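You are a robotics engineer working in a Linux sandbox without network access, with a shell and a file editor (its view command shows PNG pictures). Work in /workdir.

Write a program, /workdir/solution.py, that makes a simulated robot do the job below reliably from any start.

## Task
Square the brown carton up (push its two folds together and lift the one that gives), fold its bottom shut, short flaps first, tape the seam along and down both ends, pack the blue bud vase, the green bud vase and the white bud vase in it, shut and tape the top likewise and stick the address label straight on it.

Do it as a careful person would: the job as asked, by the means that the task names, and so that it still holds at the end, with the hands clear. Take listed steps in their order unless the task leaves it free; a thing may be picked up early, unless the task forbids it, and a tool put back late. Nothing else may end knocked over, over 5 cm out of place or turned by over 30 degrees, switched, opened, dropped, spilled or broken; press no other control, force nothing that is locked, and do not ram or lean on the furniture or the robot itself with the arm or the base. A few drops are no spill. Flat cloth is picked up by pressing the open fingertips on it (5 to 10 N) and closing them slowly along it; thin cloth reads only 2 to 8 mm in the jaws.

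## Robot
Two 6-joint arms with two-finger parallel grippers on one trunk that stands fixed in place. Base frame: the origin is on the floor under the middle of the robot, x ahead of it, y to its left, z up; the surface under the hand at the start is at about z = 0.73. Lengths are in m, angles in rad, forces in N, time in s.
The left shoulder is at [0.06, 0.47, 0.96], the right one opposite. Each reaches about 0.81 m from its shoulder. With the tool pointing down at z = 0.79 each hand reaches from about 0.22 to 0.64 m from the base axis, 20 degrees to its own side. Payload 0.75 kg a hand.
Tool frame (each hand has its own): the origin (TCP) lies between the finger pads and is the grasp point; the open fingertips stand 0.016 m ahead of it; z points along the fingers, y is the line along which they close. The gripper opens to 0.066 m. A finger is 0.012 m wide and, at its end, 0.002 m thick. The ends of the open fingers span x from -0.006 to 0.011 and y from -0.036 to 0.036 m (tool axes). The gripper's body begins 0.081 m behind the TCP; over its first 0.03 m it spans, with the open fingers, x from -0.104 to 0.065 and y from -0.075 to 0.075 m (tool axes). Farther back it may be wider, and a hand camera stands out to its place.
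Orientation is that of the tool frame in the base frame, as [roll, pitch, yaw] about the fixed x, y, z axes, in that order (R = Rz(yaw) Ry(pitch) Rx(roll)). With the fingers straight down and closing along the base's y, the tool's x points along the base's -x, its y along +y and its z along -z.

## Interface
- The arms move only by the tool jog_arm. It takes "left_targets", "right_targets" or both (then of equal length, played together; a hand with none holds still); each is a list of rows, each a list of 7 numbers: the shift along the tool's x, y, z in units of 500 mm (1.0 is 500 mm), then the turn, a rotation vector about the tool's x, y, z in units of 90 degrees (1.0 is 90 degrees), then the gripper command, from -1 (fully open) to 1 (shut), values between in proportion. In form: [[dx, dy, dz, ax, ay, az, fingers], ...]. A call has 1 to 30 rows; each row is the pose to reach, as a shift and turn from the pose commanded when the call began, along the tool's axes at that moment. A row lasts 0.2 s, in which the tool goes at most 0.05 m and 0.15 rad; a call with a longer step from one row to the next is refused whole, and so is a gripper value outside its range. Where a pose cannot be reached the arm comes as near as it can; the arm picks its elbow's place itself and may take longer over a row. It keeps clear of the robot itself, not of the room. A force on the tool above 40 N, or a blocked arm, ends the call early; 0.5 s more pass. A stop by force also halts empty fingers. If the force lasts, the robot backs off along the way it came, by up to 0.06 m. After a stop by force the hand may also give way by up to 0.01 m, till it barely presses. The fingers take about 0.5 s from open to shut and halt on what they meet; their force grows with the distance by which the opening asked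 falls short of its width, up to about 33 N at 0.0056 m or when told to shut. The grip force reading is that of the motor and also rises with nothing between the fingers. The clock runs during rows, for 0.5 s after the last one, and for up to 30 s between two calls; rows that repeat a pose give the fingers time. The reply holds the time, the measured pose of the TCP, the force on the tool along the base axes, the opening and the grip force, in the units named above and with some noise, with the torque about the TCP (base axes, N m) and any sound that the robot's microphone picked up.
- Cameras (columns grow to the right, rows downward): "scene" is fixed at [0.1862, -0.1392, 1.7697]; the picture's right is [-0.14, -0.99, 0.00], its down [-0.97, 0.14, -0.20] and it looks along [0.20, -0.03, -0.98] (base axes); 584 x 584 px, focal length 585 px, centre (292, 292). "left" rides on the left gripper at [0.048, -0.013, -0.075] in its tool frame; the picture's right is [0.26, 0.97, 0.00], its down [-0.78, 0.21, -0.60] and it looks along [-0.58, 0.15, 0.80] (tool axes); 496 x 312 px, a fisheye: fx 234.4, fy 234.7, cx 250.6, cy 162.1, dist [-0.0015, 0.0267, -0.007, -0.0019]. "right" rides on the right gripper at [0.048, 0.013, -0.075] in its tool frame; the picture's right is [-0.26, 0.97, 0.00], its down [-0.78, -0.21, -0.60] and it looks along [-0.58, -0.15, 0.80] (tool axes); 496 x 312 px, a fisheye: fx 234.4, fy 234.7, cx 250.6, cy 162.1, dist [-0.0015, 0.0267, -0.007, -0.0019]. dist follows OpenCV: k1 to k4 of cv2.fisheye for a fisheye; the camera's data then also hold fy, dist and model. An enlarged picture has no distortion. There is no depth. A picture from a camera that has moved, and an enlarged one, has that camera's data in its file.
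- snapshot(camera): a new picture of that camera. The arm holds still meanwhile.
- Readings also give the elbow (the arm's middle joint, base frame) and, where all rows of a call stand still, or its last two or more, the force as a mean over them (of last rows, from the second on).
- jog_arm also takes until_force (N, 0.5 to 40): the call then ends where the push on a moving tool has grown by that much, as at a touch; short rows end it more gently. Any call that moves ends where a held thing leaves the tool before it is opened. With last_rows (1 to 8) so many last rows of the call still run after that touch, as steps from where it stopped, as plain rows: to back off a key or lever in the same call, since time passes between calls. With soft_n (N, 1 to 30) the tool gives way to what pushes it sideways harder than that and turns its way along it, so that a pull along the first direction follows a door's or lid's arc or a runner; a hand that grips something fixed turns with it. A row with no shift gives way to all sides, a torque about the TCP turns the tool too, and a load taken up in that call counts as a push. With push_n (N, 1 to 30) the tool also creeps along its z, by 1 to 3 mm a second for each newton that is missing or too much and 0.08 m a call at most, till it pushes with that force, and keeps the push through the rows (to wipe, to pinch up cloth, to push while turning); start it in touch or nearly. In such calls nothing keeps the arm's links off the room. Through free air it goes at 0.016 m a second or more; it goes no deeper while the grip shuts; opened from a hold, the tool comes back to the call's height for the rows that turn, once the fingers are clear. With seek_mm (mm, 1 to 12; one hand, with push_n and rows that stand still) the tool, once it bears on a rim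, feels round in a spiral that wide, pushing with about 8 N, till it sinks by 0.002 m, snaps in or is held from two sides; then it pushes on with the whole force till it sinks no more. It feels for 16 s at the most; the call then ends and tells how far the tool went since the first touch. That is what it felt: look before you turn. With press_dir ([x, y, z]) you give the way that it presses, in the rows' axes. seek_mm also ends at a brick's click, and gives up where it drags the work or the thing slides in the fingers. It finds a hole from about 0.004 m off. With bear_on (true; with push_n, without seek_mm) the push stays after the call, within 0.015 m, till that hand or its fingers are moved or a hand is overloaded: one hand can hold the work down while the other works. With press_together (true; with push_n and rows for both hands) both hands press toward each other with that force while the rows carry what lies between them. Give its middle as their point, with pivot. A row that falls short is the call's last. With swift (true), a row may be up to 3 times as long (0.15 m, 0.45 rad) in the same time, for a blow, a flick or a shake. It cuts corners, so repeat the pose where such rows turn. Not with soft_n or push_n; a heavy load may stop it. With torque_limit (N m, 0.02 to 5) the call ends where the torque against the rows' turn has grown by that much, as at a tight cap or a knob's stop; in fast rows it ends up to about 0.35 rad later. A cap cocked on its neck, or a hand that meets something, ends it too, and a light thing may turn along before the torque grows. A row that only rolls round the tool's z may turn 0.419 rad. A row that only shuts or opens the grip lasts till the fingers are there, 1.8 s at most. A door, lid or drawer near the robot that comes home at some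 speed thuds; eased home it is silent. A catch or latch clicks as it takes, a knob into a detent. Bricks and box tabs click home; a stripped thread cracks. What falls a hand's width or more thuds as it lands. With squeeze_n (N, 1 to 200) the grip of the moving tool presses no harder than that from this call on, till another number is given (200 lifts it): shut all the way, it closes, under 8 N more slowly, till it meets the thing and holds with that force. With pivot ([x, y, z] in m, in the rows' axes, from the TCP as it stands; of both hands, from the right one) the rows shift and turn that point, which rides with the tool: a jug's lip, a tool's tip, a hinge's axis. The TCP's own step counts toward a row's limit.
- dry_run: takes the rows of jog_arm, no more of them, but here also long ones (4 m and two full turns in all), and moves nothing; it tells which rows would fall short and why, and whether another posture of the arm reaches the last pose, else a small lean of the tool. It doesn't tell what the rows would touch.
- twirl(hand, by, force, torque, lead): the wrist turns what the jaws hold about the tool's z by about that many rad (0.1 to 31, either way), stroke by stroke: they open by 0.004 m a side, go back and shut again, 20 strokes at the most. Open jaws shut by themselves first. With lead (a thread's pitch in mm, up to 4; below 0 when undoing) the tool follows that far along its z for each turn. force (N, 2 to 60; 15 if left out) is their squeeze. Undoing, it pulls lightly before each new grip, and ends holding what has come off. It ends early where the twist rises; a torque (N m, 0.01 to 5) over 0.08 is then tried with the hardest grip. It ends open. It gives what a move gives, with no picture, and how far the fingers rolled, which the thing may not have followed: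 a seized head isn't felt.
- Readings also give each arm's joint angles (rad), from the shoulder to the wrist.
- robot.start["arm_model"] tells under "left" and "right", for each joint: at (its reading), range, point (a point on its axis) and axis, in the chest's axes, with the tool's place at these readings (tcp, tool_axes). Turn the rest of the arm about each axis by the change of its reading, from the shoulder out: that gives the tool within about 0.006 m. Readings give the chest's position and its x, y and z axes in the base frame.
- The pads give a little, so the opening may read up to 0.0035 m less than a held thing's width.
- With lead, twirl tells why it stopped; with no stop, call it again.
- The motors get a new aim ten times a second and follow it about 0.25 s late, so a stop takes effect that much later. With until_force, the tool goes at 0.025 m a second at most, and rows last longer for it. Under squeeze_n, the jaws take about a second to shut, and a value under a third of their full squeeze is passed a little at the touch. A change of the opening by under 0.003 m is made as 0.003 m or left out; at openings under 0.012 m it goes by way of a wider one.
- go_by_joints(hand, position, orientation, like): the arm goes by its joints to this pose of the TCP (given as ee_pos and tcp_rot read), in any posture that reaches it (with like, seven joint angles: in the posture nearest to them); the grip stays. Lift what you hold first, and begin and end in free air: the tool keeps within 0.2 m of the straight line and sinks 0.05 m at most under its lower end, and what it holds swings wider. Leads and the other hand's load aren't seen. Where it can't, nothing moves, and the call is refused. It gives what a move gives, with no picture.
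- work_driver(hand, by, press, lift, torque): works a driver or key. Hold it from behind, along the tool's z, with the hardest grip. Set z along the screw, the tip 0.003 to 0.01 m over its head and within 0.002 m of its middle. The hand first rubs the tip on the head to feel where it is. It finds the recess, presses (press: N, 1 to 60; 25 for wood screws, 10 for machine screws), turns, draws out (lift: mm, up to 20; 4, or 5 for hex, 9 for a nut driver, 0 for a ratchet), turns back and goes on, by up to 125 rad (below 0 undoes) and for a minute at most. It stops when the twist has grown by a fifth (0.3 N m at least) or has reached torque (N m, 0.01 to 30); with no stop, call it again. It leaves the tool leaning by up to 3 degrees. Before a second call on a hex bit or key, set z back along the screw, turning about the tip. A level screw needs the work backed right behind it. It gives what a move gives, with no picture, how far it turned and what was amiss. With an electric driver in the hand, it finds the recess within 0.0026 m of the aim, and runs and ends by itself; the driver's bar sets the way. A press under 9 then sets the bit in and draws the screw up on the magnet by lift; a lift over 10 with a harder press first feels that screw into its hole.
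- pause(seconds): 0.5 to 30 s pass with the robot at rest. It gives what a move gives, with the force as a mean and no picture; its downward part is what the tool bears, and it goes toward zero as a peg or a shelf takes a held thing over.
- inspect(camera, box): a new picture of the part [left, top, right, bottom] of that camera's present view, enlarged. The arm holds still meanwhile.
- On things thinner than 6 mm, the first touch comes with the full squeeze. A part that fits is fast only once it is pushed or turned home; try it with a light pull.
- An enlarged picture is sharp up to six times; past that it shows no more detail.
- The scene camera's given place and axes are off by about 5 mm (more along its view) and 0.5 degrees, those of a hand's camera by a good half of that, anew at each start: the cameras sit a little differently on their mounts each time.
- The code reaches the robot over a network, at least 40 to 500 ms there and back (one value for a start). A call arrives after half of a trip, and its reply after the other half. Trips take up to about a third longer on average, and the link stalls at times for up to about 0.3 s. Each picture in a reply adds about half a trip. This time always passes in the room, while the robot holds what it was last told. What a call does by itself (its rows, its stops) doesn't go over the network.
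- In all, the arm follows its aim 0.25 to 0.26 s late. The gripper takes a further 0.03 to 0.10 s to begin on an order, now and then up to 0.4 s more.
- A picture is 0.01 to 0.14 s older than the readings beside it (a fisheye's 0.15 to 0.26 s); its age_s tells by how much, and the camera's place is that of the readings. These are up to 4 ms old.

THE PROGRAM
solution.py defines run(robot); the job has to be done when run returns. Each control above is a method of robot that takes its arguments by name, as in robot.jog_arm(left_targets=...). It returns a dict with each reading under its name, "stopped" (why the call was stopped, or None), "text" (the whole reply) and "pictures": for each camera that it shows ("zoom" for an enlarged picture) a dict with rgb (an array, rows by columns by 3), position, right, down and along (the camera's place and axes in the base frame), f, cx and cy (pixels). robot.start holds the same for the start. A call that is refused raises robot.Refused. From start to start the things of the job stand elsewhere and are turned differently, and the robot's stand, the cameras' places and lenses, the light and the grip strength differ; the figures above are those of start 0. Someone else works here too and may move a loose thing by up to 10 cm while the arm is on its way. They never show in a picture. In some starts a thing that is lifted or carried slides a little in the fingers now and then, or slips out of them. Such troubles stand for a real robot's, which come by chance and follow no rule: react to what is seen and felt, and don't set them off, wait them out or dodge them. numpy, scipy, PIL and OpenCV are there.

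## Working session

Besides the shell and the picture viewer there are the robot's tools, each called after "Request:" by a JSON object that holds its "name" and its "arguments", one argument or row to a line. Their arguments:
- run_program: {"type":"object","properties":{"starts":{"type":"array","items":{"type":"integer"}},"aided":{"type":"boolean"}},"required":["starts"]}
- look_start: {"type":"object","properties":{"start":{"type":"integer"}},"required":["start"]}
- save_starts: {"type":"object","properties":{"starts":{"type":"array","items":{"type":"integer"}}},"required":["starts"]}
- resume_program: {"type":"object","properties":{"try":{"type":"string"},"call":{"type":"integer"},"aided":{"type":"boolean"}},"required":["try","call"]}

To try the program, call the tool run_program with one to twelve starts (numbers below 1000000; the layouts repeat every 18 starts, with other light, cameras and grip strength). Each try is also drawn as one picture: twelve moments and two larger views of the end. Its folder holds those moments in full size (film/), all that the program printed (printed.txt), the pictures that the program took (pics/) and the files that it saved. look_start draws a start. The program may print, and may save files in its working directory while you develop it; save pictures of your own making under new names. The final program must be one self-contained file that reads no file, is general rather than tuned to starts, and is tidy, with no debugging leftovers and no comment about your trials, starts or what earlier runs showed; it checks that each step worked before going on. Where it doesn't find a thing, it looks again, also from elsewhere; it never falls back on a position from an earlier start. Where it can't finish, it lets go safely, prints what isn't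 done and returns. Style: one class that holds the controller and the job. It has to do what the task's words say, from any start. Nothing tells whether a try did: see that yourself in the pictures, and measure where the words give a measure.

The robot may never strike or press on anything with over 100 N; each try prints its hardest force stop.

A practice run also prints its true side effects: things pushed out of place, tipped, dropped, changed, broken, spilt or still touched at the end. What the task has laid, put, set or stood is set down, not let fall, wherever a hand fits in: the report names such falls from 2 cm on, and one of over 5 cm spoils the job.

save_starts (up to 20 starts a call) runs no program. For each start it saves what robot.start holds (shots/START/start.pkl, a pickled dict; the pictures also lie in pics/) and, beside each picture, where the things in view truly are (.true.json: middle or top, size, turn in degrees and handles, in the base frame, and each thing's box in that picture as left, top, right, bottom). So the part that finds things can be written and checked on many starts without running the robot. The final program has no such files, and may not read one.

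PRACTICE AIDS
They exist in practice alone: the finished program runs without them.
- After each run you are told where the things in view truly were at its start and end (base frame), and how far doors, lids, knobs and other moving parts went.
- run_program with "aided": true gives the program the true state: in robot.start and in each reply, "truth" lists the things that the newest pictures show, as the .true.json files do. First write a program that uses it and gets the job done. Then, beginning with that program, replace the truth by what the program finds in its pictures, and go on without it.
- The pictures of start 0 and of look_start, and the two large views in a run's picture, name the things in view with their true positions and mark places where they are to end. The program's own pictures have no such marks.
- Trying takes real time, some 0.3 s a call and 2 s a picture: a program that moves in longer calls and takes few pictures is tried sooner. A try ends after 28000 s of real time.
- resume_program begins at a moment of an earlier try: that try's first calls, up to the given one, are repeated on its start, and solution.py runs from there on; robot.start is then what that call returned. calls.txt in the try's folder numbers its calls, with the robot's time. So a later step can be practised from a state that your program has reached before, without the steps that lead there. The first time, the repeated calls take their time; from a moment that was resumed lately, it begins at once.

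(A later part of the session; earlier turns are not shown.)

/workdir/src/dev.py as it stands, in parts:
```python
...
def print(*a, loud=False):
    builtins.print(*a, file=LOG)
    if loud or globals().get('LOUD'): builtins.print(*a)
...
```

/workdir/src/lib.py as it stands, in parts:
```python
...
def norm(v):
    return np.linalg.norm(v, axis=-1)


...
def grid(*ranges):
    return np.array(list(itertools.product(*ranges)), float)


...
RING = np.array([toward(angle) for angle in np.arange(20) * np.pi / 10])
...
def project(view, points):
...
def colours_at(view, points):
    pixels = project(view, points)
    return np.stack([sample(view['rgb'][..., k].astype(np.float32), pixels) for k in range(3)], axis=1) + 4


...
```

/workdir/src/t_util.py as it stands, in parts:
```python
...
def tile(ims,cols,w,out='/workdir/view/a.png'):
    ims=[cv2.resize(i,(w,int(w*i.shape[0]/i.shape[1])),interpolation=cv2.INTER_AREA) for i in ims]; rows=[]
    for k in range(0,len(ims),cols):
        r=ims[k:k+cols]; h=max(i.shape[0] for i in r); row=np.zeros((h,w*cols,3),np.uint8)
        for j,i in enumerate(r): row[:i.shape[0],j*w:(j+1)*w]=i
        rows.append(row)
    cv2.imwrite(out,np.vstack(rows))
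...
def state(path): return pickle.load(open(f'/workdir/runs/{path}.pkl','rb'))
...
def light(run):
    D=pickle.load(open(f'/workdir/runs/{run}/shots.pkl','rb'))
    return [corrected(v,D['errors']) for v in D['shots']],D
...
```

Request:
{"name": "run_program", "arguments": {
  "starts": [4012,4013,4014,4015,4016,4017,4018,4019,4020,4021,4022,4023]
}}

```text
start 4012: the program did not end by itself; ended at 1414 s after 704 calls; force stops 0; side effects: none; picture: runs/118_start4012/film.png
truly, at the start (base frame, m): bud vase middle [0.313, 0.179, 0.777], turned 133.0 degrees; brown carton inside top [0.422, -0.09, 0.798], turned -125.0 degrees; bud vase middle [0.384, 0.114, 0.777], turned 133.0 degrees; bud vase middle [0.405, 0.206, 0.777], turned 133.0 degrees; address label middle [0.55, 0.105, 0.805], turned -88.0 degrees; vase board middle [0.377, 0.173, 0.736], turned -47.0 degrees; brown carton back bottom flap middle [0.316, -0.174, 0.74], turned to 0.0 degrees (shut 90.0, open 0.0); label feeder middle [0.582, 0.106, 0.767], turned -88.0 degrees; brown carton front bottom flap middle [0.39, -0.067, 0.732], turned to 0.0 degrees (shut 90.0, open 0.0); brown carton left bottom flap middle [0.413, -0.041, 0.738], turned to 0.0 degrees (shut 90.0, open 0.0); brown carton back wall middle [0.383, -0.221, 0.74], turned to 178.0 degrees (shut 90.0, open 0.0); brown carton left wall middle [0.477, -0.085, 0.738], turned to 2.0 degrees (shut 90.0, open 0.0); brown carton back top flap middle [0.45, -0.267, 0.74], turned to 0.0 degrees (shut 90.0, open 0.0); brown carton front top flap middle [0.524, -0.16, 0.732], turned to 0.0 degrees (shut 90.0, open 0.0); brown carton left top flap middle [0.54, -0.129, 0.738], turned to 0.0 degrees (shut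 90.0, open 0.0)
truly, at the end (base frame, m): brown carton middle [0.434, -0.119, 0.78], turned -40.0 degrees; bud vase middle [0.384, -0.206, 0.77], turned -64.0 degrees; brown carton inside top [0.391, -0.171, 0.738], turned -40.0 degrees; bud vase middle [0.424, -0.158, 0.77], turned 123.0 degrees; bud vase middle [0.405, 0.206, 0.777], turned 133.0 degrees; address label middle [0.55, 0.105, 0.805], turned -88.0 degrees; brown carton back top flap middle [0.342, -0.227, 0.86], turned to -12.9 degrees (shut 90.0, open 0.0); vase board middle [0.377, 0.173, 0.736], turned -47.0 degrees; brown carton left top flap middle [0.312, -0.105, 0.857], turned to -0.0 degrees (shut 90.0, open 0.0); brown carton back wall middle [0.347, -0.221, 0.78], turned to 89.3 degrees (shut 90.0, open 0.0); brown carton left wall middle [0.312, -0.105, 0.78], turned to 90.7 degrees (shut 90.0, open 0.0); brown carton front top flap middle [0.438, -0.114, 0.861], turned to -11.5 degrees (shut 90.0, open 0.0); brown carton left bottom flap middle [0.337, -0.127, 0.735], turned to 89.6 degrees (shut 90.0, open 0.0); brown carton right top flap middle [0.469, -0.235, 0.857], turned to -0.0 degrees (shut 90.0, open 0.0); brown carton back bottom flap middle [0.368, -0.196, 0.732], turned to 90.0 degrees (shut 90.0, open 0.0); label feeder middle [0.582, 0.106, 0.767], turned -88.0 degrees
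truly, parts that move: brown carton back bottom flap turns from 90 (shut) to 0 (open) degrees: 0 at the start, -32.5 to 90.4 on the way, 90 at the end; brown carton front bottom flap turns from 90 (shut) to 0 (open) degrees: 0 at the start, -19.8 to 90.4 on the way, 90 at the end; brown carton left bottom flap turns from 90 (shut) to 0 (open) degrees: 0 at the start, 0 to 139.6 on the way, 89.6 at the end; brown carton back wall turns from 90 (shut) to 0 (open) degrees: 178 at the start, 45 to 178 on the way, 89.3 at the end; brown carton left wall turns from 90 (shut) to 0 (open) degrees: 2 at the start, 2 to 135 on the way, 90.7 at the end; brown carton back top flap turns from 90 (shut) to 0 (open) degrees: 0 at the start, -27.5 to 4.8 on the way, -12.9 at the end; brown carton front top flap turns from 90 (shut) to 0 (open) degrees: 0 at the start, -24.6 to 2 on the way, -11.5 at the end; brown carton left top flap turns from 90 (shut) to 0 (open) degrees: 0 at the start, 0 to 0 on the way, -0 at the end

start 4013: the program ran to its end; ended at 1931 s after 1074 calls; force stops 0; side effects: none; picture: runs/118_start4013/film.png
truly, at the start (base frame, m): brown carton middle [0.479, -0.243, 0.732], turned -77.0 degrees; bud vase middle [0.439, 0.109, 0.777], turned -94.0 degrees; brown carton inside top [0.438, -0.252, 0.798], turned -77.0 degrees; bud vase middle [0.437, 0.205, 0.777], turned -94.0 degrees; bud vase middle [0.356, 0.158, 0.777], turned -94.0 degrees; address label middle [0.589, 0.016, 0.805], turned -88.0 degrees; vase board middle [0.399, 0.16, 0.736], turned 86.0 degrees; brown carton left bottom flap middle [0.396, -0.226, 0.738], turned to 0.0 degrees (shut 90.0, open 0.0); brown carton front bottom flap middle [0.4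, -0.261, 0.732], turned to 0.0 degrees (shut 90.0, open 0.0); brown carton left wall middle [0.472, -0.209, 0.738], turned to 2.0 degrees (shut 90.0, open 0.0); brown carton left top flap middle [0.547, -0.192, 0.738], turned to 0.0 degrees (shut 90.0, open 0.0); brown carton back bottom flap middle [0.429, -0.388, 0.74], turned to 0.0 degrees (shut 90.0, open 0.0); brown carton front top flap middle [0.559, -0.225, 0.732], turned to 0.0 degrees (shut 90.0, open 0.0); label feeder middle [0.621, 0.017, 0.767], turned -88.0 degrees; brown carton back wall middle [0.508, -0.37, 0.74], turned to 178.0 degrees (shut 90.0, open 0.0); brown carton back top flap middle [0.587, -0.352, 0.74], turned to 0.0 degrees (shut 90.0, open 0.0)
truly, at the end (base frame, m): brown carton middle [0.45, -0.117, 0.78], turned -43.0 degrees; address label middle [0.429, -0.144, 0.83], turned -133.0 degrees; brown carton back top flap middle [0.383, -0.192, 0.828], turned to 89.7 degrees (shut 90.0, open 0.0); brown carton left top flap middle [0.355, -0.12, 0.824], turned to 90.0 degrees (shut 90.0, open 0.0); brown carton back wall middle [0.361, -0.216, 0.78], turned to 90.7 degrees (shut 90.0, open 0.0); brown carton left wall middle [0.331, -0.098, 0.78], turned to 89.3 degrees (shut 90.0, open 0.0); brown carton front top flap middle [0.428, -0.141, 0.828], turned to 90.4 degrees (shut 90.0, open 0.0); brown carton right top flap middle [0.456, -0.213, 0.824], turned to 90.1 degrees (shut 90.0, open 0.0); vase board middle [0.399, 0.16, 0.736], turned 86.0 degrees; brown carton right wall middle [0.481, -0.235, 0.78], turned to 89.3 degrees (shut 90.0, open 0.0)
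truly, parts that move: brown carton left bottom flap turns from 90 (shut) to 0 (open) degrees: 0 at the start, 0 to 139.1 on the way, 89.7 at the end; brown carton front bottom flap turns from 90 (shut) to 0 (open) degrees: 0 at the start, -22.4 to 90.4 on the way, 90 at the end; brown carton left wall turns from 90 (shut) to 0 (open) degrees: 2 at the start, 2 to 135 on the way, 89.3 at the end; brown carton left top flap turns from 90 (shut) to 0 (open) degrees: 0 at the start, 0 to 138.3 on the way, 90 at the end; brown carton back bottom flap turns from 90 (shut) to 0 (open) degrees: 0 at the start, -25.9 to 90.4 on the way, 90 at the end; brown carton front top flap turns from 90 (shut) to 0 (open) degrees: 0 at the start, -24.2 to 90.4 on the way, 90.4 at the end; brown carton back wall turns from 90 (shut) to 0 (open) degrees: 178 at the start, 45 to 178 on the way, 90.7 at the end; brown carton back top flap turns from 90 (shut) to 0 (open) degrees: 0 at the start, -24.8 to 90.4 on the way, 89.7 at the end
TROUBLE 8 call 553 <run_path>.Trouble: the blue vase has been moved
end 1930.6 calls 1072 real 2647 step 14

start 4014: the simulator could not run this start; take another

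start 4015: the program ran to its end; ended at 2153 s after 1038 calls; force stops 0; side effects: none; picture: runs/118_start4015/film.png
truly, at the start (base frame, m): bud vase middle [0.342, 0.189, 0.777], turned 94.0 degrees; brown carton inside top [0.432, -0.186, 0.798], turned -123.0 degrees; bud vase middle [0.357, 0.094, 0.777], turned 94.0 degrees; bud vase middle [0.431, 0.152, 0.777], turned 94.0 degrees; address label middle [0.561, 0.0, 0.805], turned -103.0 degrees; vase board middle [0.388, 0.144, 0.736], turned -86.0 degrees; brown carton back bottom flap middle [0.328, -0.272, 0.74], turned to 0.0 degrees (shut 90.0, open 0.0); brown carton front bottom flap middle [0.4, -0.164, 0.732], turned to 0.0 degrees (shut 90.0, open 0.0); brown carton left bottom flap middle [0.422, -0.137, 0.738], turned to 0.0 degrees (shut 90.0, open 0.0); brown carton back wall middle [0.396, -0.317, 0.74], turned to 178.0 degrees (shut 90.0, open 0.0); brown carton left wall middle [0.487, -0.18, 0.738], turned to 2.0 degrees (shut 90.0, open 0.0); brown carton back top flap middle [0.464, -0.362, 0.74], turned to 0.0 degrees (shut 90.0, open 0.0); brown carton left top flap middle [0.552, -0.222, 0.738], turned to 0.0 degrees (shut 90.0, open 0.0); brown carton front top flap middle [0.535, -0.254, 0.732], turned to 0.0 degrees (shut 90.0, open 0.0); label feeder middle [0.592, -0.007, 0.767], turned -103.0 degrees
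truly, at the end (base frame, m): brown carton middle [0.441, -0.109, 0.78], turned -39.0 degrees; address label middle [0.424, -0.138, 0.83], turned -127.0 degrees; brown carton back top flap middle [0.38, -0.188, 0.828], turned to 89.7 degrees (shut 90.0, open 0.0); brown carton left top flap middle [0.347, -0.118, 0.824], turned to 90.2 degrees (shut 90.0, open 0.0); brown carton back wall middle [0.359, -0.214, 0.78], turned to 91.1 degrees (shut 90.0, open 0.0); brown carton left wall middle [0.321, -0.098, 0.78], turned to 88.9 degrees (shut 90.0, open 0.0); brown carton front top flap middle [0.42, -0.134, 0.828], turned to 90.4 degrees (shut 90.0, open 0.0); brown carton right top flap middle [0.454, -0.205, 0.824], turned to 90.3 degrees (shut 90.0, open 0.0); vase board middle [0.387, 0.182, 0.736], turned -87.0 degrees; brown carton right wall middle [0.48, -0.225, 0.78], turned to 88.9 degrees (shut 90.0, open 0.0)
truly, parts that move: brown carton back bottom flap turns from 90 (shut) to 0 (open) degrees: 0 at the start, -22.2 to 90.4 on the way, 90 at the end; brown carton front bottom flap turns from 90 (shut) to 0 (open) degrees: 0 at the start, -26.6 to 90.4 on the way, 90 at the end; brown carton left bottom flap turns from 90 (shut) to 0 (open) degrees: 0 at the start, 0 to 140.1 on the way, 89.7 at the end; brown carton back wall turns from 90 (shut) to 0 (open) degrees: 178 at the start, 45 to 178 on the way, 91.1 at the end; brown carton left wall turns from 90 (shut) to 0 (open) degrees: 2 at the start, 2 to 135 on the way, 88.9 at the end; brown carton back top flap turns from 90 (shut) to 0 (open) degrees: 0 at the start, -23.4 to 90.4 on the way, 89.7 at the end; brown carton left top flap turns from 90 (shut) to 0 (open) degrees: 0 at the start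, 0 to 139.8 on the way, 90.2 at the end; brown carton front top flap turns from 90 (shut) to 0 (open) degrees: 0 at the start, -24.7 to 90.4 on the way, 90.4 at the end
end 2152.3 calls 1038 real 2729 step 14

start 4016: the program ran to its end; ended at 2108 s after 1136 calls; force stops 0; side effects: none; picture: runs/118_start4016/film.png
truly, at the start (base frame, m): bud vase middle [0.383, 0.098, 0.777], turned 88.0 degrees; brown carton inside top [0.439, -0.207, 0.798], turned -89.0 degrees; bud vase middle [0.388, 0.002, 0.777], turned 88.0 degrees; bud vase middle [0.467, 0.053, 0.777], turned 88.0 degrees; address label middle [0.594, 0.073, 0.805], turned -88.0 degrees; brown carton left bottom flap middle [0.403, -0.173, 0.738], turned to 0.0 degrees (shut 90.0, open 0.0); brown carton front bottom flap middle [0.4, -0.208, 0.732], turned to 0.0 degrees (shut 90.0, open 0.0); brown carton left wall middle [0.48, -0.171, 0.738], turned to 2.0 degrees (shut 90.0, open 0.0); brown carton back bottom flap middle [0.402, -0.338, 0.74], turned to 0.0 degrees (shut 90.0, open 0.0); brown carton back wall middle [0.484, -0.336, 0.74], turned to 178.0 degrees (shut 90.0, open 0.0); brown carton left top flap middle [0.558, -0.169, 0.738], turned to 0.0 degrees (shut 90.0, open 0.0); brown carton front top flap middle [0.562, -0.204, 0.732], turned to 0.0 degrees (shut 90.0, open 0.0); brown carton back top flap middle [0.565, -0.334, 0.74], turned to 0.0 degrees (shut 90.0, open 0.0); vase board middle [0.424, 0.049, 0.736], turned -92.0 degrees; red tape gun middle [0.51, -0.51, 0.759], turned 12.0 degrees; label feeder middle [0.626, 0.074, 0.767], turned -88.0 degrees
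truly, at the end (base frame, m): brown carton middle [0.468, -0.099, 0.78], turned -42.0 degrees; brown carton inside top [0.423, -0.148, 0.738], turned -42.0 degrees; address label middle [0.448, -0.125, 0.83], turned -131.0 degrees; brown carton back top flap middle [0.403, -0.176, 0.828], turned to 89.7 degrees (shut 90.0, open 0.0); brown carton left top flap middle [0.374, -0.103, 0.824], turned to 90.0 degrees (shut 90.0, open 0.0); brown carton back wall middle [0.381, -0.2, 0.78], turned to 91.5 degrees (shut 90.0, open 0.0); brown carton left wall middle [0.349, -0.081, 0.78], turned to 88.5 degrees (shut 90.0, open 0.0); brown carton front top flap middle [0.446, -0.124, 0.828], turned to 90.4 degrees (shut 90.0, open 0.0); brown carton right top flap middle [0.475, -0.196, 0.824], turned to 90.0 degrees (shut 90.0, open 0.0); brown carton left bottom flap middle [0.374, -0.103, 0.735], turned to 89.6 degrees (shut 90.0, open 0.0); brown carton right wall middle [0.5, -0.218, 0.78], turned to 88.5 degrees (shut 90.0, open 0.0); vase board middle [0.427, 0.089, 0.736], turned -93.0 degrees
truly, parts that move: brown carton left bottom flap turns from 90 (shut) to 0 (open) degrees: 0 at the start, 0 to 140.4 on the way, 89.6 at the end; brown carton front bottom flap turns from 90 (shut) to 0 (open) degrees: 0 at the start, -20 to 90.4 on the way, 90 at the end; brown carton left wall turns from 90 (shut) to 0 (open) degrees: 2 at the start, 2 to 135.1 on the way, 88.5 at the end; brown carton back bottom flap turns from 90 (shut) to 0 (open) degrees: 0 at the start, -22.2 to 90.4 on the way, 90 at the end; brown carton back wall turns from 90 (shut) to 0 (open) degrees: 178 at the start, 45 to 178 on the way, 91.5 at the end; brown carton left top flap turns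 from 90 (shut) to 0 (open) degrees: 0 at the start, 0 to 140.9 on the way, 90 at the end; brown carton front top flap turns from 90 (shut) to 0 (open) degrees: 0 at the start, -23.3 to 90.4 on the way, 90.4 at the end; brown carton back top flap turns from 90 (shut) to 0 (open) degrees: 0 at the start, -22.2 to 90.4 on the way, 89.7 at the end
TROUBLE 2 call 183 <run_path>.Trouble: an arm fell short of a pose
TROUBLE 2 call 217 <run_path>.Trouble: an arm fell short of a pose
TROUBLE 2 call 251 <run_path>.Trouble: an arm fell short of a pose
end 2107.6 calls 1136 real 2777 step 14

start 4017: the program ran to its end; ended at 1915 s after 1057 calls; force stops 0; side effects: none; picture: runs/118_start4017/film.png
truly, at the start (base frame, m): bud vase middle [0.38, 0.05, 0.777], turned 71.0 degrees; brown carton inside top [0.447, -0.244, 0.798], turned -109.0 degrees; bud vase middle [0.356, -0.044, 0.777], turned 71.0 degrees; bud vase middle [0.447, -0.019, 0.777], turned 71.0 degrees; address label middle [0.59, 0.017, 0.805], turned -110.0 degrees; brown carton back bottom flap middle [0.368, -0.354, 0.74], turned to 0.0 degrees (shut 90.0, open 0.0); brown carton front bottom flap middle [0.41, -0.231, 0.732], turned to 0.0 degrees (shut 90.0, open 0.0); brown carton left bottom flap middle [0.425, -0.199, 0.738], turned to 0.0 degrees (shut 90.0, open 0.0); brown carton back wall middle [0.445, -0.38, 0.74], turned to 178.0 degrees (shut 90.0, open 0.0); brown carton left wall middle [0.498, -0.224, 0.738], turned to 2.0 degrees (shut 90.0, open 0.0); brown carton back top flap middle [0.522, -0.407, 0.74], turned to 0.0 degrees (shut 90.0, open 0.0); brown carton front top flap middle [0.564, -0.284, 0.732], turned to 0.0 degrees (shut 90.0, open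 0.0); brown carton left top flap middle [0.571, -0.249, 0.738], turned to 0.0 degrees (shut 90.0, open 0.0); vase board middle [0.405, -0.01, 0.736], turned -109.0 degrees; red tape gun middle [0.47, -0.57, 0.759], turned -10.0 degrees; label feeder middle [0.62, 0.006, 0.767], turned -110.0 degrees
truly, at the end (base frame, m): brown carton middle [0.441, -0.135, 0.78], turned -39.0 degrees; address label middle [0.424, -0.164, 0.83], turned -128.0 degrees; brown carton left top flap middle [0.346, -0.145, 0.824], turned to 90.1 degrees (shut 90.0, open 0.0); brown carton back top flap middle [0.379, -0.215, 0.828], turned to 89.8 degrees (shut 90.0, open 0.0); brown carton back wall middle [0.358, -0.241, 0.78], turned to 90.6 degrees (shut 90.0, open 0.0); brown carton left wall middle [0.32, -0.125, 0.78], turned to 89.4 degrees (shut 90.0, open 0.0); brown carton front top flap middle [0.42, -0.161, 0.828], turned to 90.4 degrees (shut 90.0, open 0.0); brown carton right top flap middle [0.453, -0.231, 0.824], turned to 90.1 degrees (shut 90.0, open 0.0); brown carton right wall middle [0.479, -0.252, 0.78], turned to 89.4 degrees (shut 90.0, open 0.0); vase board middle [0.42, 0.031, 0.736], turned -111.0 degrees
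truly, parts that move: brown carton back bottom flap turns from 90 (shut) to 0 (open) degrees: 0 at the start, -25.4 to 90.4 on the way, 90 at the end; brown carton front bottom flap turns from 90 (shut) to 0 (open) degrees: 0 at the start, -26.4 to 90.4 on the way, 90 at the end; brown carton left bottom flap turns from 90 (shut) to 0 (open) degrees: 0 at the start, 0 to 139.4 on the way, 89.7 at the end; brown carton back wall turns from 90 (shut) to 0 (open) degrees: 178 at the start, 45 to 178 on the way, 90.6 at the end; brown carton left wall turns from 90 (shut) to 0 (open) degrees: 2 at the start, 2 to 135 on the way, 89.4 at the end; brown carton back top flap turns from 90 (shut) to 0 (open) degrees: 0 at the start, -23.8 to 90.4 on the way, 89.8 at the end; brown carton front top flap turns from 90 (shut) to 0 (open) degrees: 0 at the start, -25.8 to 90.4 on the way, 90.4 at the end; brown carton left top flap turns from 90 (shut) to 0 (open) degrees: 0 at the start, 0 to 139.8 on the way, 90.1 at the end
TROUBLE 10 call 680 <run_path>.Trouble: the white vase has been moved
end 1914.4 calls 1057 real 2612 step 14

start 4018: the program ran to its end; ended at 1638 s after 980 calls; force stops 0; side effects: none; picture: runs/118_start4018/film.png
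truly, at the start (base frame, m): brown carton middle [0.471, -0.28, 0.732], turned -113.0 degrees; bud vase middle [0.444, 0.028, 0.777], turned 8.0 degrees; brown carton inside top [0.432, -0.264, 0.798], turned -113.0 degrees; bud vase middle [0.35, 0.006, 0.777], turned 8.0 degrees; bud vase middle [0.414, -0.064, 0.777], turned 8.0 degrees; address label middle [0.581, -0.046, 0.805], turned -61.0 degrees; vase board middle [0.403, -0.022, 0.736], turned -172.0 degrees; brown carton back wall middle [0.421, -0.4, 0.74], turned to 178.0 degrees (shut 90.0, open 0.0); brown carton back top flap middle [0.496, -0.432, 0.74], turned to 0.0 degrees (shut 90.0, open 0.0); brown carton left wall middle [0.485, -0.248, 0.738], turned to 2.0 degrees (shut 90.0, open 0.0); brown carton front top flap middle [0.546, -0.312, 0.732], turned to 0.0 degrees (shut 90.0, open 0.0); brown carton left top flap middle [0.556, -0.278, 0.738], turned to 0.0 degrees (shut 90.0, open 0.0); brown carton back bottom flap middle [0.346, -0.369, 0.74], turned to 0.0 degrees (shut 90.0, open 0.0); brown carton front bottom flap middle [0.396, -0.249, 0.732], turned to 0.0 degrees (shut 90.0, open 0.0); brown carton left bottom flap middle [0.414, -0.218, 0.738], turned to 0.0 degrees (shut 90.0, open 0.0); label feeder middle [0.609, -0.03, 0.767], turned -61.0 degrees
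truly, at the end (base frame, m): brown carton middle [0.435, -0.149, 0.78], turned -36.0 degrees; address label middle [0.42, -0.179, 0.83], turned -125.0 degrees; brown carton left top flap middle [0.34, -0.163, 0.824], turned to 90.1 degrees (shut 90.0, open 0.0); brown carton back top flap middle [0.376, -0.231, 0.828], turned to 89.8 degrees (shut 90.0, open 0.0); brown carton left wall middle [0.313, -0.144, 0.78], turned to 89.8 degrees (shut 90.0, open 0.0); brown carton back wall middle [0.357, -0.258, 0.78], turned to 90.2 degrees (shut 90.0, open 0.0); brown carton front top flap middle [0.415, -0.176, 0.828], turned to 90.4 degrees (shut 90.0, open 0.0); brown carton right top flap middle [0.452, -0.243, 0.824], turned to 90.1 degrees (shut 90.0, open 0.0); brown carton right wall middle [0.479, -0.263, 0.78], turned to 89.8 degrees (shut 90.0, open 0.0); vase board middle [0.397, 0.019, 0.736], turned -172.0 degrees
truly, parts that move: brown carton back wall turns from 90 (shut) to 0 (open) degrees: 178 at the start, 45 to 178 on the way, 90.2 at the end; brown carton back top flap turns from 90 (shut) to 0 (open) degrees: 0 at the start, -22.6 to 90.4 on the way, 89.8 at the end; brown carton left wall turns from 90 (shut) to 0 (open) degrees: 2 at the start, 2 to 135 on the way, 89.8 at the end; brown carton front top flap turns from 90 (shut) to 0 (open) degrees: 0 at the start, -27.3 to 90.4 on the way, 90.4 at the end; brown carton left top flap turns from 90 (shut) to 0 (open) degrees: 0 at the start, 0 to 139.9 on the way, 90.1 at the end; brown carton back bottom flap turns from 90 (shut) to 0 (open) degrees: 0 at the start, -25.1 to 90.4 on the way, 90 at the end; brown carton front bottom flap turns from 90 (shut) to 0 (open) degrees: 0 at the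 start, -22.6 to 90.4 on the way, 90 at the end; brown carton left bottom flap turns from 90 (shut) to 0 (open) degrees: 0 at the start, 0 to 139.5 on the way, 89.7 at the end
end 1637.9 calls 978 real 2537 step 14

start 4019: the simulator could not run this start; take another

start 4020: the program ran to its end; ended at 1742 s after 1014 calls; force stops 0; side effects: none; picture: runs/118_start4020/film.png
truly, at the start (base frame, m): bud vase middle [0.432, 0.085, 0.777], turned -28.0 degrees; brown carton inside top [0.452, -0.187, 0.798], turned -99.0 degrees; bud vase middle [0.343, 0.124, 0.777], turned -28.0 degrees; bud vase middle [0.353, 0.03, 0.777], turned -28.0 degrees; address label middle [0.537, 0.098, 0.805], turned -88.0 degrees; vase board middle [0.369, 0.07, 0.736], turned 152.0 degrees; brown carton left bottom flap middle [0.423, -0.147, 0.738], turned to 0.0 degrees (shut 90.0, open 0.0); brown carton front bottom flap middle [0.413, -0.181, 0.732], turned to 0.0 degrees (shut 90.0, open 0.0); brown carton back bottom flap middle [0.392, -0.309, 0.74], turned to 0.0 degrees (shut 90.0, open 0.0); brown carton left wall middle [0.499, -0.159, 0.738], turned to 2.0 degrees (shut 90.0, open 0.0); brown carton back wall middle [0.473, -0.322, 0.74], turned to 178.0 degrees (shut 90.0, open 0.0); label feeder middle [0.569, 0.099, 0.767], turned -88.0 degrees; brown carton left top flap middle [0.576, -0.172, 0.738], turned to 0.0 degrees (shut 90.0, open 0.0); brown carton front top flap middle [0.574, -0.207, 0.732], turned to 0.0 degrees (shut 90.0, open 0.0); brown carton back top flap middle [0.553, -0.335, 0.74], turned to 0.0 degrees (shut 90.0, open 0.0)
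truly, at the end (base frame, m): brown carton middle [0.444, -0.118, 0.78], turned -40.0 degrees; address label middle [0.426, -0.146, 0.83], turned -129.0 degrees; brown carton back top flap middle [0.38, -0.195, 0.828], turned to 89.6 degrees (shut 90.0, open 0.0); brown carton left top flap middle [0.349, -0.125, 0.824], turned to 90.0 degrees (shut 90.0, open 0.0); brown carton back wall middle [0.358, -0.22, 0.78], turned to 90.1 degrees (shut 90.0, open 0.0); brown carton left wall middle [0.323, -0.103, 0.78], turned to 89.9 degrees (shut 90.0, open 0.0); brown carton front top flap middle [0.423, -0.143, 0.828], turned to 90.4 degrees (shut 90.0, open 0.0); brown carton right top flap middle [0.454, -0.213, 0.824], turned to 90.0 degrees (shut 90.0, open 0.0); vase board middle [0.369, 0.07, 0.736], turned 152.0 degrees; brown carton right wall middle [0.479, -0.235, 0.78], turned to 89.9 degrees (shut 90.0, open 0.0)
truly, parts that move: brown carton left bottom flap turns from 90 (shut) to 0 (open) degrees: 0 at the start, 0 to 138.1 on the way, 89.7 at the end; brown carton front bottom flap turns from 90 (shut) to 0 (open) degrees: 0 at the start, -24 to 90.4 on the way, 90 at the end; brown carton back bottom flap turns from 90 (shut) to 0 (open) degrees: 0 at the start, -24.2 to 90.4 on the way, 90 at the end; brown carton left wall turns from 90 (shut) to 0 (open) degrees: 2 at the start, 2 to 135 on the way, 89.9 at the end; brown carton back wall turns from 90 (shut) to 0 (open) degrees: 178 at the start, 45 to 178 on the way, 90.1 at the end; brown carton left top flap turns from 90 (shut) to 0 (open) degrees: 0 at the start, 0 to 137.4 on the way, 90 at the end; brown carton front top flap turns from 90 (shut) to 0 (open) degrees: 0 at the start,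 -25.2 to 90.4 on the way, 90.4 at the end; brown carton back top flap turns from 90 (shut) to 0 (open) degrees: 0 at the start, -26.8 to 90.4 on the way, 89.6 at the end
end 1741.5 calls 1010 real 2570 step 14

start 4021: the program ran to its end; ended at 1602 s after 972 calls; force stops 0; side effects: none; picture: runs/118_start4021/film.png
truly, at the start (base frame, m): bud vase middle [0.431, -0.011, 0.777], turned -81.0 degrees; brown carton inside top [0.354, -0.233, 0.798], turned -107.0 degrees; bud vase middle [0.408, 0.083, 0.777], turned -81.0 degrees; bud vase middle [0.339, 0.018, 0.777], turned -81.0 degrees; address label middle [0.542, -0.048, 0.805], turned -86.0 degrees; brown carton front top flap middle [0.472, -0.27, 0.732], turned to 0.0 degrees (shut 90.0, open 0.0); brown carton left top flap middle [0.479, -0.236, 0.738], turned to 0.0 degrees (shut 90.0, open 0.0); brown carton back top flap middle [0.433, -0.394, 0.74], turned to 0.0 degrees (shut 90.0, open 0.0); brown carton left wall middle [0.405, -0.212, 0.738], turned to 2.0 degrees (shut 90.0, open 0.0); brown carton back wall middle [0.355, -0.37, 0.74], turned to 178.0 degrees (shut 90.0, open 0.0); brown carton left bottom flap middle [0.331, -0.189, 0.738], turned to 0.0 degrees (shut 90.0, open 0.0); brown carton front bottom flap middle [0.317, -0.221, 0.732], turned to 0.0 degrees (shut 90.0, open 0.0); brown carton back bottom flap middle [0.278, -0.345, 0.74], turned to 0.0 degrees (shut 90.0, open 0.0); leaflet middle [0.723, -0.447, 0.863], turned -91.0 degrees; vase board middle [0.381, 0.03, 0.736], turned 99.0 degrees; label feeder middle [0.574, -0.046, 0.767], turned -86.0 degrees
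truly, at the end (base frame, m): brown carton middle [0.441, -0.145, 0.78], turned -39.0 degrees; address label middle [0.419, -0.177, 0.83], turned -128.0 degrees; brown carton left top flap middle [0.347, -0.153, 0.824], turned to 90.0 degrees (shut 90.0, open 0.0); brown carton back top flap middle [0.379, -0.224, 0.828], turned to 90.0 degrees (shut 90.0, open 0.0); brown carton back wall middle [0.358, -0.25, 0.78], turned to 91.5 degrees (shut 90.0, open 0.0); brown carton left wall middle [0.321, -0.133, 0.78], turned to 88.5 degrees (shut 90.0, open 0.0); brown carton front top flap middle [0.42, -0.17, 0.828], turned to 90.4 degrees (shut 90.0, open 0.0); brown carton right top flap middle [0.452, -0.242, 0.824], turned to 90.0 degrees (shut 90.0, open 0.0); brown carton right wall middle [0.478, -0.262, 0.78], turned to 88.5 degrees (shut 90.0, open 0.0); vase board middle [0.381, 0.03, 0.736], turned 99.0 degrees
truly, parts that move: brown carton front top flap turns from 90 (shut) to 0 (open) degrees: 0 at the start, -23 to 90.4 on the way, 90.4 at the end; brown carton left top flap turns from 90 (shut) to 0 (open) degrees: 0 at the start, 0 to 141.2 on the way, 90 at the end; brown carton back top flap turns from 90 (shut) to 0 (open) degrees: 0 at the start, -25.1 to 90.4 on the way, 90 at the end; brown carton left wall turns from 90 (shut) to 0 (open) degrees: 2 at the start, 2 to 135 on the way, 88.5 at the end; brown carton back wall turns from 90 (shut) to 0 (open) degrees: 178 at the start, 45 to 178 on the way, 91.5 at the end; brown carton left bottom flap turns from 90 (shut) to 0 (open) degrees: 0 at the start, 0 to 140.3 on the way, 89.6 at the end; brown carton front bottom flap turns from 90 (shut) to 0 (open) degrees: 0 at the start, -23.5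 to 90.4 on the way, 90 at the end; brown carton back bottom flap turns from 90 (shut) to 0 (open) degrees: 0 at the start, -25.6 to 90.4 on the way, 90 at the end
end 1602.0 calls 970 real 2510 step 14

start 4022: the program ran to its end; ended at 1780 s after 1055 calls; force stops 0; side effects: none; picture: runs/118_start4022/film.png
truly, at the start (base frame, m): brown carton middle [0.401, -0.127, 0.732], turned -82.0 degrees; bud vase middle [0.348, 0.215, 0.777], turned 75.0 degrees; brown carton inside top [0.359, -0.133, 0.798], turned -82.0 degrees; bud vase middle [0.331, 0.12, 0.777], turned 75.0 degrees; bud vase middle [0.42, 0.15, 0.777], turned 75.0 degrees; address label middle [0.538, 0.106, 0.805], turned -89.0 degrees; brown carton left bottom flap middle [0.319, -0.103, 0.738], turned to 0.0 degrees (shut 90.0, open 0.0); brown carton front bottom flap middle [0.321, -0.138, 0.732], turned to 0.0 degrees (shut 90.0, open 0.0); vase board middle [0.377, 0.157, 0.736], turned -105.0 degrees; brown carton left wall middle [0.396, -0.092, 0.738], turned to 2.0 degrees (shut 90.0, open 0.0); brown carton back bottom flap middle [0.339, -0.267, 0.74], turned to 0.0 degrees (shut 90.0, open 0.0); brown carton left top flap middle [0.473, -0.081, 0.738], turned to 0.0 degrees (shut 90.0, open 0.0); brown carton front top flap middle [0.482, -0.115, 0.732], turned to 0.0 degrees (shut 90.0, open 0.0); brown carton back wall middle [0.42, -0.255, 0.74], turned to 178.0 degrees (shut 90.0, open 0.0); label feeder middle [0.57, 0.106, 0.767], turned -89.0 degrees; brown carton back top flap middle [0.5, -0.244, 0.74], turned to 0.0 degrees (shut 90.0, open 0.0)
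truly, at the end (base frame, m): brown carton middle [0.452, -0.116, 0.78], turned -41.0 degrees; address label middle [0.434, -0.144, 0.83], turned -129.0 degrees; brown carton back top flap middle [0.387, -0.193, 0.828], turned to 89.5 degrees (shut 90.0, open 0.0); brown carton left top flap middle [0.357, -0.122, 0.824], turned to 90.0 degrees (shut 90.0, open 0.0); brown carton back wall middle [0.365, -0.218, 0.78], turned to 90.5 degrees (shut 90.0, open 0.0); brown carton left wall middle [0.332, -0.1, 0.78], turned to 89.5 degrees (shut 90.0, open 0.0); brown carton front top flap middle [0.431, -0.141, 0.828], turned to 90.4 degrees (shut 90.0, open 0.0); brown carton right top flap middle [0.46, -0.212, 0.824], turned to 90.1 degrees (shut 90.0, open 0.0); vase board middle [0.377, 0.157, 0.736], turned -105.0 degrees; brown carton right wall middle [0.486, -0.234, 0.78], turned to 89.5 degrees (shut 90.0, open 0.0); red tape gun middle [0.433, -0.509, 0.759], turned 10.0 degrees
truly, parts that move: brown carton left bottom flap turns from 90 (shut) to 0 (open) degrees: 0 at the start, 0 to 139.3 on the way, 89.6 at the end; brown carton front bottom flap turns from 90 (shut) to 0 (open) degrees: 0 at the start, -27.1 to 90.4 on the way, 90 at the end; brown carton left wall turns from 90 (shut) to 0 (open) degrees: 2 at the start, 2 to 135 on the way, 89.5 at the end; brown carton back bottom flap turns from 90 (shut) to 0 (open) degrees: 0 at the start, -23.8 to 90.4 on the way, 90 at the end; brown carton left top flap turns from 90 (shut) to 0 (open) degrees: 0 at the start, 0 to 138.4 on the way, 90 at the end; brown carton front top flap turns from 90 (shut) to 0 (open) degrees: 0 at the start, -28 to 90.4 on the way, 90.4 at the end; brown carton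 back wall turns from 90 (shut) to 0 (open) degrees: 178 at the start, 45 to 178 on the way, 90.5 at the end; brown carton back top flap turns from 90 (shut) to 0 (open) degrees: 0 at the start, -22 to 90.4 on the way, 89.5 at the end
end 1779.9 calls 1051 real 2613 step 14

start 4023: the program ran to its end; ended at 1831 s after 1034 calls; force stops 0; side effects: none; picture: runs/118_start4023/film.png
truly, at the start (base frame, m): brown carton middle [0.46, -0.075, 0.732], turned -105.0 degrees; bud vase middle [0.406, 0.235, 0.777], turned 1.0 degrees; brown carton inside top [0.419, -0.064, 0.798], turned -105.0 degrees; bud vase middle [0.311, 0.224, 0.777], turned 1.0 degrees; bud vase middle [0.366, 0.148, 0.777], turned 1.0 degrees; address label middle [0.553, 0.205, 0.805], turned -90.0 degrees; vase board middle [0.359, 0.191, 0.736], turned -179.0 degrees; label feeder middle [0.585, 0.205, 0.767], turned -90.0 degrees; brown carton left bottom flap middle [0.394, -0.021, 0.738], turned to 0.0 degrees (shut 90.0, open 0.0); brown carton front bottom flap middle [0.381, -0.054, 0.732], turned to 0.0 degrees (shut 90.0, open 0.0); brown carton back bottom flap middle [0.349, -0.18, 0.74], turned to 0.0 degrees (shut 90.0, open 0.0); brown carton left wall middle [0.469, -0.041, 0.738], turned to 2.0 degrees (shut 90.0, open 0.0); brown carton back wall middle [0.428, -0.201, 0.74], turned to 178.0 degrees (shut 90.0, open 0.0); brown carton left top flap middle [0.544, -0.06, 0.738], turned to 0.0 degrees (shut 90.0, open 0.0); brown carton front top flap middle [0.539, -0.095, 0.732], turned to 0.0 degrees (shut 90.0, open 0.0); brown carton back top flap middle [0.506, -0.221, 0.74], turned to 0.0 degrees (shut 90.0, open 0.0)
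truly, at the end (base frame, m): brown carton middle [0.451, -0.109, 0.78], turned -42.0 degrees; address label middle [0.433, -0.137, 0.83], turned -130.0 degrees; brown carton back top flap middle [0.385, -0.185, 0.828], turned to 89.8 degrees (shut 90.0, open 0.0); brown carton left top flap middle [0.356, -0.114, 0.824], turned to 90.0 degrees (shut 90.0, open 0.0); brown carton back wall middle [0.363, -0.21, 0.78], turned to 90.9 degrees (shut 90.0, open 0.0); brown carton left wall middle [0.331, -0.092, 0.78], turned to 89.1 degrees (shut 90.0, open 0.0); vase board middle [0.36, 0.19, 0.736], turned -179.0 degrees; brown carton front top flap middle [0.429, -0.134, 0.828], turned to 90.4 degrees (shut 90.0, open 0.0); brown carton right top flap middle [0.458, -0.206, 0.824], turned to 90.1 degrees (shut 90.0, open 0.0); brown carton right wall middle [0.482, -0.228, 0.78], turned to 89.1 degrees (shut 90.0, open 0.0); red tape gun middle [0.457, -0.389, 0.759], turned -4.0 degrees
truly, parts that move: brown carton left bottom flap turns from 90 (shut) to 0 (open) degrees: 0 at the start, 0 to 139.1 on the way, 89.6 at the end; brown carton front bottom flap turns from 90 (shut) to 0 (open) degrees: 0 at the start, -24.3 to 90.4 on the way, 90 at the end; brown carton back bottom flap turns from 90 (shut) to 0 (open) degrees: 0 at the start, -24.3 to 90.4 on the way, 90 at the end; brown carton left wall turns from 90 (shut) to 0 (open) degrees: 2 at the start, 2 to 135 on the way, 89.1 at the end; brown carton back wall turns from 90 (shut) to 0 (open) degrees: 178 at the start, 45 to 178 on the way, 90.9 at the end; brown carton left top flap turns from 90 (shut) to 0 (open) degrees: 0 at the start, 0 to 139.2 on the way, 90 at the end; brown carton front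 top flap turns from 90 (shut) to 0 (open) degrees: 0 at the start, -22.8 to 90.4 on the way, 90.4 at the end; brown carton back top flap turns from 90 (shut) to 0 (open) degrees: 0 at the start, -24.3 to 90.4 on the way, 89.8 at the end
end 1830.6 calls 1030 real 2608 step 14
```

```bash
cd /workdir; tail -5 runs/118_start4012/log.txt | cut -c1-200; cat runs/118_start4012/printed.txt | tail; ls runs/118_start4012 runs/118_start4014 runs/118_start4019 2>&1 | head -50 | tr '\n' ' '; tail -3 runs/118_start4012/calls.txt; dmesg 2>/dev/null | tail -5; cat /sys/fs/cgroup/memory.events 2>/dev/null; free -m; df -h /workdir | tail -1
```

```text
 [1358] after:  
MARK m10 call 684 t 1361.5
STEP 10 packing the white vase
   watch [0.0, 0.01, 0.05]
   box [ 0.399 -0.166] [141.267  88.574   1.237 -13.379   0.915  -9.4  ] [] 0.8627450980392157
runs/118_start4012: calls.txt film film.png log.txt m0.pkl m1.pkl m10.pkl m2.pkl m3.pkl m4.pkl m5.pkl m6.pkl m7.pkl m8.pkl m9.pkl pics printed.txt solution.py  runs/118_start4014: log.txt m0.pkl m1.pkl m2.pkl m3.pkl m4.pkl m5.pkl m6.pkl pics printed.txt solution.py  runs/118_start4019: log.txt m0.pkl m1.pkl m2.pkl m3.pkl m4.pkl m5.pkl m6.pkl pics printed.txt solution.py 702 1407.8 s go_by_joints
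703 1411.3 s pause
704 1413.1 s snapshot
               total        used        free      shared  buff/cache   available
Mem:            3984         350        2638          13        1240        3634
Swap:              0           0           0
/dev/vda        252G   21G   61G  26% /
```

```bash
cd /workdir; for r in 4013 4017; do grep -B6 -A16 "^TROUBLE" runs/118_start$r/log.txt | grep -v "^  File\|^    self\|^    ~\|^    ^\|^Trace\|^$" | cut -c1-170; echo; done; sed -n '/^STEP 2/,/^STEP 3/p' runs/118_start4016/log.txt | grep -v "^  File\|^    self\|^    ~\|^Trace\|^$\|^    [a-z]" | cut -c1-250
```

```text
MARK m8 call 527 t 901.4
STEP 8 packing the blue vase
   watch [0.06, 0.01, 0.0, 0.0, 0.01]
   box [ 0.407 -0.173] [140.376  90.459   0.337 -11.36    1.168  -8.882] [] 0.8680851063829788
   relay [0.345 0.015 0.73 ] 0.020838658504736915
Trouble with packing the blue vase: the blue vase has been moved.
TROUBLE 8 call 553 <run_path>.Trouble: the blue vase has been moved
    step()

STEP 10 packing the white vase
   watch [0.0, 0.0, 0.0]
   box [ 0.405 -0.191] [143.615  90.831   2.549 -10.429   0.443 -10.751] [] 0.8900414937759336
   relay [0.36  0.    0.742] 0.015000000000000024
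   vase white [-1.4  1.6  0. ]
Trouble with packing the white vase: the white vase has been moved.
TROUBLE 10 call 680 <run_path>.Trouble: the white vase has been moved
    step()

STEP 2 standing the carton
   watch [0.99, 0.96, 0.72, 0.0, 0.01]
   site [ 0.405 -0.175  2.478] 0.02118092874316005
   lies [ 0.493 -0.555  0.075] 0.9545454545454546
   >> 181 ["right hand out of reach, approached as far as the arm can: row 3 (row 3: the arm would meet the robot's body; short by 0.006 m and 0.0 rad)"]
Trouble with standing the carton: an arm fell short of a pose.
TROUBLE 2 call 183 <run_path>.Trouble: an arm fell short of a pose
<run_path>.Trouble: an arm fell short of a pose
   l [0.176 0.253 0.983] e[-1  2  0] F[ 4 -6  1] r [ 0.243 -0.244  0.927] e[ -1  -3 -10] F[ 1 -2 -8]
 [318] trouble:  
  things []
   watch [0.0, 0.0, 0.0, 0.0, 0.01]
   site [ 0.41  -0.175  2.478] 0.01962269659942133
   tube [ 0.359 -0.216] [-78.346  91.752] 0.8392857142857143
   box [ 0.371 -0.218] [101.713  88.098  12.336  -0.241  -1.846  -5.113] [0.21, 0.2, 0.17, 0.19, 0.19] 0.20607028753993611
   lies [ 0.061 -0.392  0.118] 0.9621212121212122
   >> 215 ["right hand out of reach, approached as far as the arm can: row 3 (row 3: the arm would meet the robot's body; short by 0.004 m and 0.0 rad)"]
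Trouble with standing the carton: an arm fell short of a pose.
TROUBLE 2 call 217 <run_path>.Trouble: an arm fell short of a pose
<run_path>.Trouble: an arm fell short of a pose
   l [0.177 0.254 0.982] e[ 0  3 -1] F[ 3 -6 -1] r [ 0.243 -0.242  0.927] e[ -1  -2 -10] F[ 1 -1 -8]
 [362] trouble:  
  things []
   watch [0.01, 0.0, 0.0, 0.0, 0.0]
   site [ 0.41  -0.175  2.443] 0.01624724861519216
   tube [ 0.36  -0.216] [-78.334  91.81 ] 0.8308157099697885
   box [ 0.377 -0.216] [101.676  87.546   1.894   2.154   1.645   0.304] [0.21, 0.19, 0.17, 0.22, 0.19] 0.2138047138047138
   lies [-0.1   -0.447  0.129] 0.9538461538461539
   >> 249 ["right hand out of reach, approached as far as the arm can: row 3 (row 3: the arm would meet the robot's body; short by 0.004 m and 0.0 rad)"]
Trouble with standing the carton: an arm fell short of a pose.
TROUBLE 2 call 251 <run_path>.Trouble: an arm fell short of a pose
<run_path>.Trouble: an arm fell short of a pose
   l [0.176 0.253 0.983] e[-1  2  0] F[ 2 -4  0] r [ 0.244 -0.243  0.928] e[ 0 -3 -9] F[ 1 -2 -7]
 [407] trouble:  
  things []
   watch [0.0, 0.0, 0.0, 0.0, 0.0]
   site [ 0.415 -0.16   2.443] 0.01571590599606461
   tube [ 0.36  -0.216] [-78.328  91.723] 0.8368580060422961
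   box [ 0.369 -0.218] [101.755  87.127   4.071  -5.782  -0.707  -6.228] [0.22, 0.18, 0.17, 0.19, 0.17] 0.21617161716171618
   lies [ 0.451 -0.297  0.129] 0.9133333333333333
   pinch 0.0033
   box [ 0.413 -0.156] [138.319  90.817   2.519  -0.715   1.238  -4.544] [0.87, 0.67, 0.67, 0.44, 0.46] 0.8710247349823321
 [482] after:  
MARK m3 call 303 t 485.4
STEP 3 spreading the bottom flaps
```

```bash
cd /workdir/src; cat 4_calibration.py; cat > t41.py <<'EOF'
from t_util import *
def vb(view, foot):
    edges = ((0.005, 0.0605), (0.0085, 0.07), (0.0115, 0.07), (0.0255, 0.03))
    rings = [np.vstack([RING * (radius + side) + height * Z for radius, height in edges]) for side in (-0.0008, 0.0008)]
    for cell in (0.001, 0.0002):
        feet = foot + cell * grid(range(-18, 19), range(-18, 19), [0])
        inner, outer = (np.log(colours_at(view, np.vstack(feet[:, None] + ring))) for ring in rings)
        scores = np.nan_to_num(np.minimum(norm(inner - outer), 0.4)).reshape(len(feet), -1).mean(axis=1)
        if cell==0.001: S=scores; F=feet
        foot = feet[scores.argmax()]
    far=S[norm(F-foot)>0.006]
    return foot,scores.max(),far.max(),np.median(S)
if __name__=='__main__':
  ims=[]
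  for run,call,col,m in (('118_start4013',553,'blue','m8'),('118_start4017',680,'white','m10')):
    V,D=light(run); d=state(run+'/'+m)
    for v in [v for v in V if call-3<=v['call']<=call and v['camera']!='scene'][-2:]:
        f0=d['vases'][col]; f,s,s2,md=vb(v,f0); print(run,v['call'],(f-f0)*1000,s,s2,md)
        im=np.ascontiguousarray(v['rgb'][:,:,::-1]); im=cv2.resize(im,None,fx=3,fy=3,interpolation=cv2.INTER_CUBIC)
        for r,h in ((0.005, 0.0605), (0.0115, 0.07), (0.0255, 0.03)):
            for u in project(v,f+RING*r+h*Z)*3: cv2.circle(im,(int(u[0]),int(u[1])),1,(255,0,255),-1)
        c=(project(v,f+0.05*Z)*3).astype(int); ims.append(im[max(c[1]-250,0):c[1]+250,max(c[0]-250,0):c[0]+250])
  tile(ims,3,400)
EOF
python3 t41.py
```

```text
# ---------------------------------------------------------------- calibration

# What may be off: the scene camera's pose; for each arm its six joint readings and its camera's mount.
ERRORS = {'scene': slice(0, 6), 'left': slice(6, 18), 'right': slice(18, 30)}
ARM_SPREAD = [*np.array([1.6, 0.8, 0.8, 4, 2, 2.5]) * DEG] + [0.002] * 3 + [0.25 * DEG] * 3
ERROR_SPREAD = np.array([0.004, 0.004, 0.01] + [0.4 * DEG] * 3 + 2 * ARM_SPREAD)
MOUNT = {side: np.array([0.048, 0.013 * SIGN[side], -0.075]) for side in SIDES}
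# With the tool pointing down, the joints' errors may lean a hand, but they shift its fingertips by millimetres only.
DOWNWARD = {side: postures(side, pose([0.38, -0.22 * SIGN[side], 0.85], tool(0, 90)))[0] for side in SIDES}


def corrected(view, errors):
    """A view as it was given, with its camera put where it really was."""
    camera, own = view['camera'], errors[ERRORS[view['camera']]]
    if camera == 'scene':
        at = pose(view['position'])
        return moved(view, at @ twist(own) @ inverse(at))
    true, read = (forward(camera, q) @ pose(MOUNT[camera]) for q in (view['q'] + own[:6], view['q']))
    return moved(view, true @ twist(own[6:]) @ inverse(read))


def trace_flat(view, place):
    """The outline of the flat carton in a view whose camera may be several degrees off; None if it doesn't fit."""
    spot, _ = seek([view], 'brown', flat_shape, place, 0.09, np.arange(-12, 13, 3) * DEG, 0.005)
    frame = lying(*spot, FLAT_SKEW)

    def shape(p):
        return placed(frame @ twist(p), FLAT_CARTON)

    p, share, hits = refine([view], 'brown', shape, np.zeros(6), [0.03] * 3 + [0.1] * 3, (0.016, 0.01, 0.005, 0.003))
    return find_edges(view, 'brown', shape(p), 0.003) if share > 0.5 and hits > 25 else None


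def calibrate(sightings, places, errors):
    """Fits the errors and the flat carton's places to sightings (view, number of the place, edges)."""
    def misfit(numbers, tolerance):
        corners = [np.vstack(flat_shape(place)) for place in numbers[30:].reshape(-1, 3)]
        outlines = [edge_errors(corrected(view, numbers), corners[k], edges) / tolerance for view, k, edges in sightings]
        damped = [softened(e) * np.sqrt(80 / max(len(e), 25)) for e in outlines]
        shifts = [(forward(side, q + numbers[ERRORS[side]][:6]) - forward(side, q))[:3, 3] / 0.004 for side, q in DOWNWARD.items()]
        return np.concatenate(damped + shifts + [numbers[:30] / ERROR_SPREAD])

    scale = np.concatenate([ERROR_SPREAD, np.tile([0.01, 0.01, 0.03], len(places))])
    numbers = np.concatenate([errors, np.ravel(places)])
    for tolerance in (10, 3, 1):
        numbers = least_squares(misfit, numbers, x_scale=scale, max_nfev=20, args=(tolerance,)).x
    return numbers[:30], list(numbers[30:].reshape(-1, 3))


118_start4013 553 [-9.2 18.4  0. ] 0.17365232 0.15885045 0.051107842
118_start4017 677 [-1.2  1.4  0. ] 0.2710236 0.16230546 0.07388042
118_start4017 680 [-1.   1.2  0. ] 0.24856123 0.1399397 0.07820081
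```

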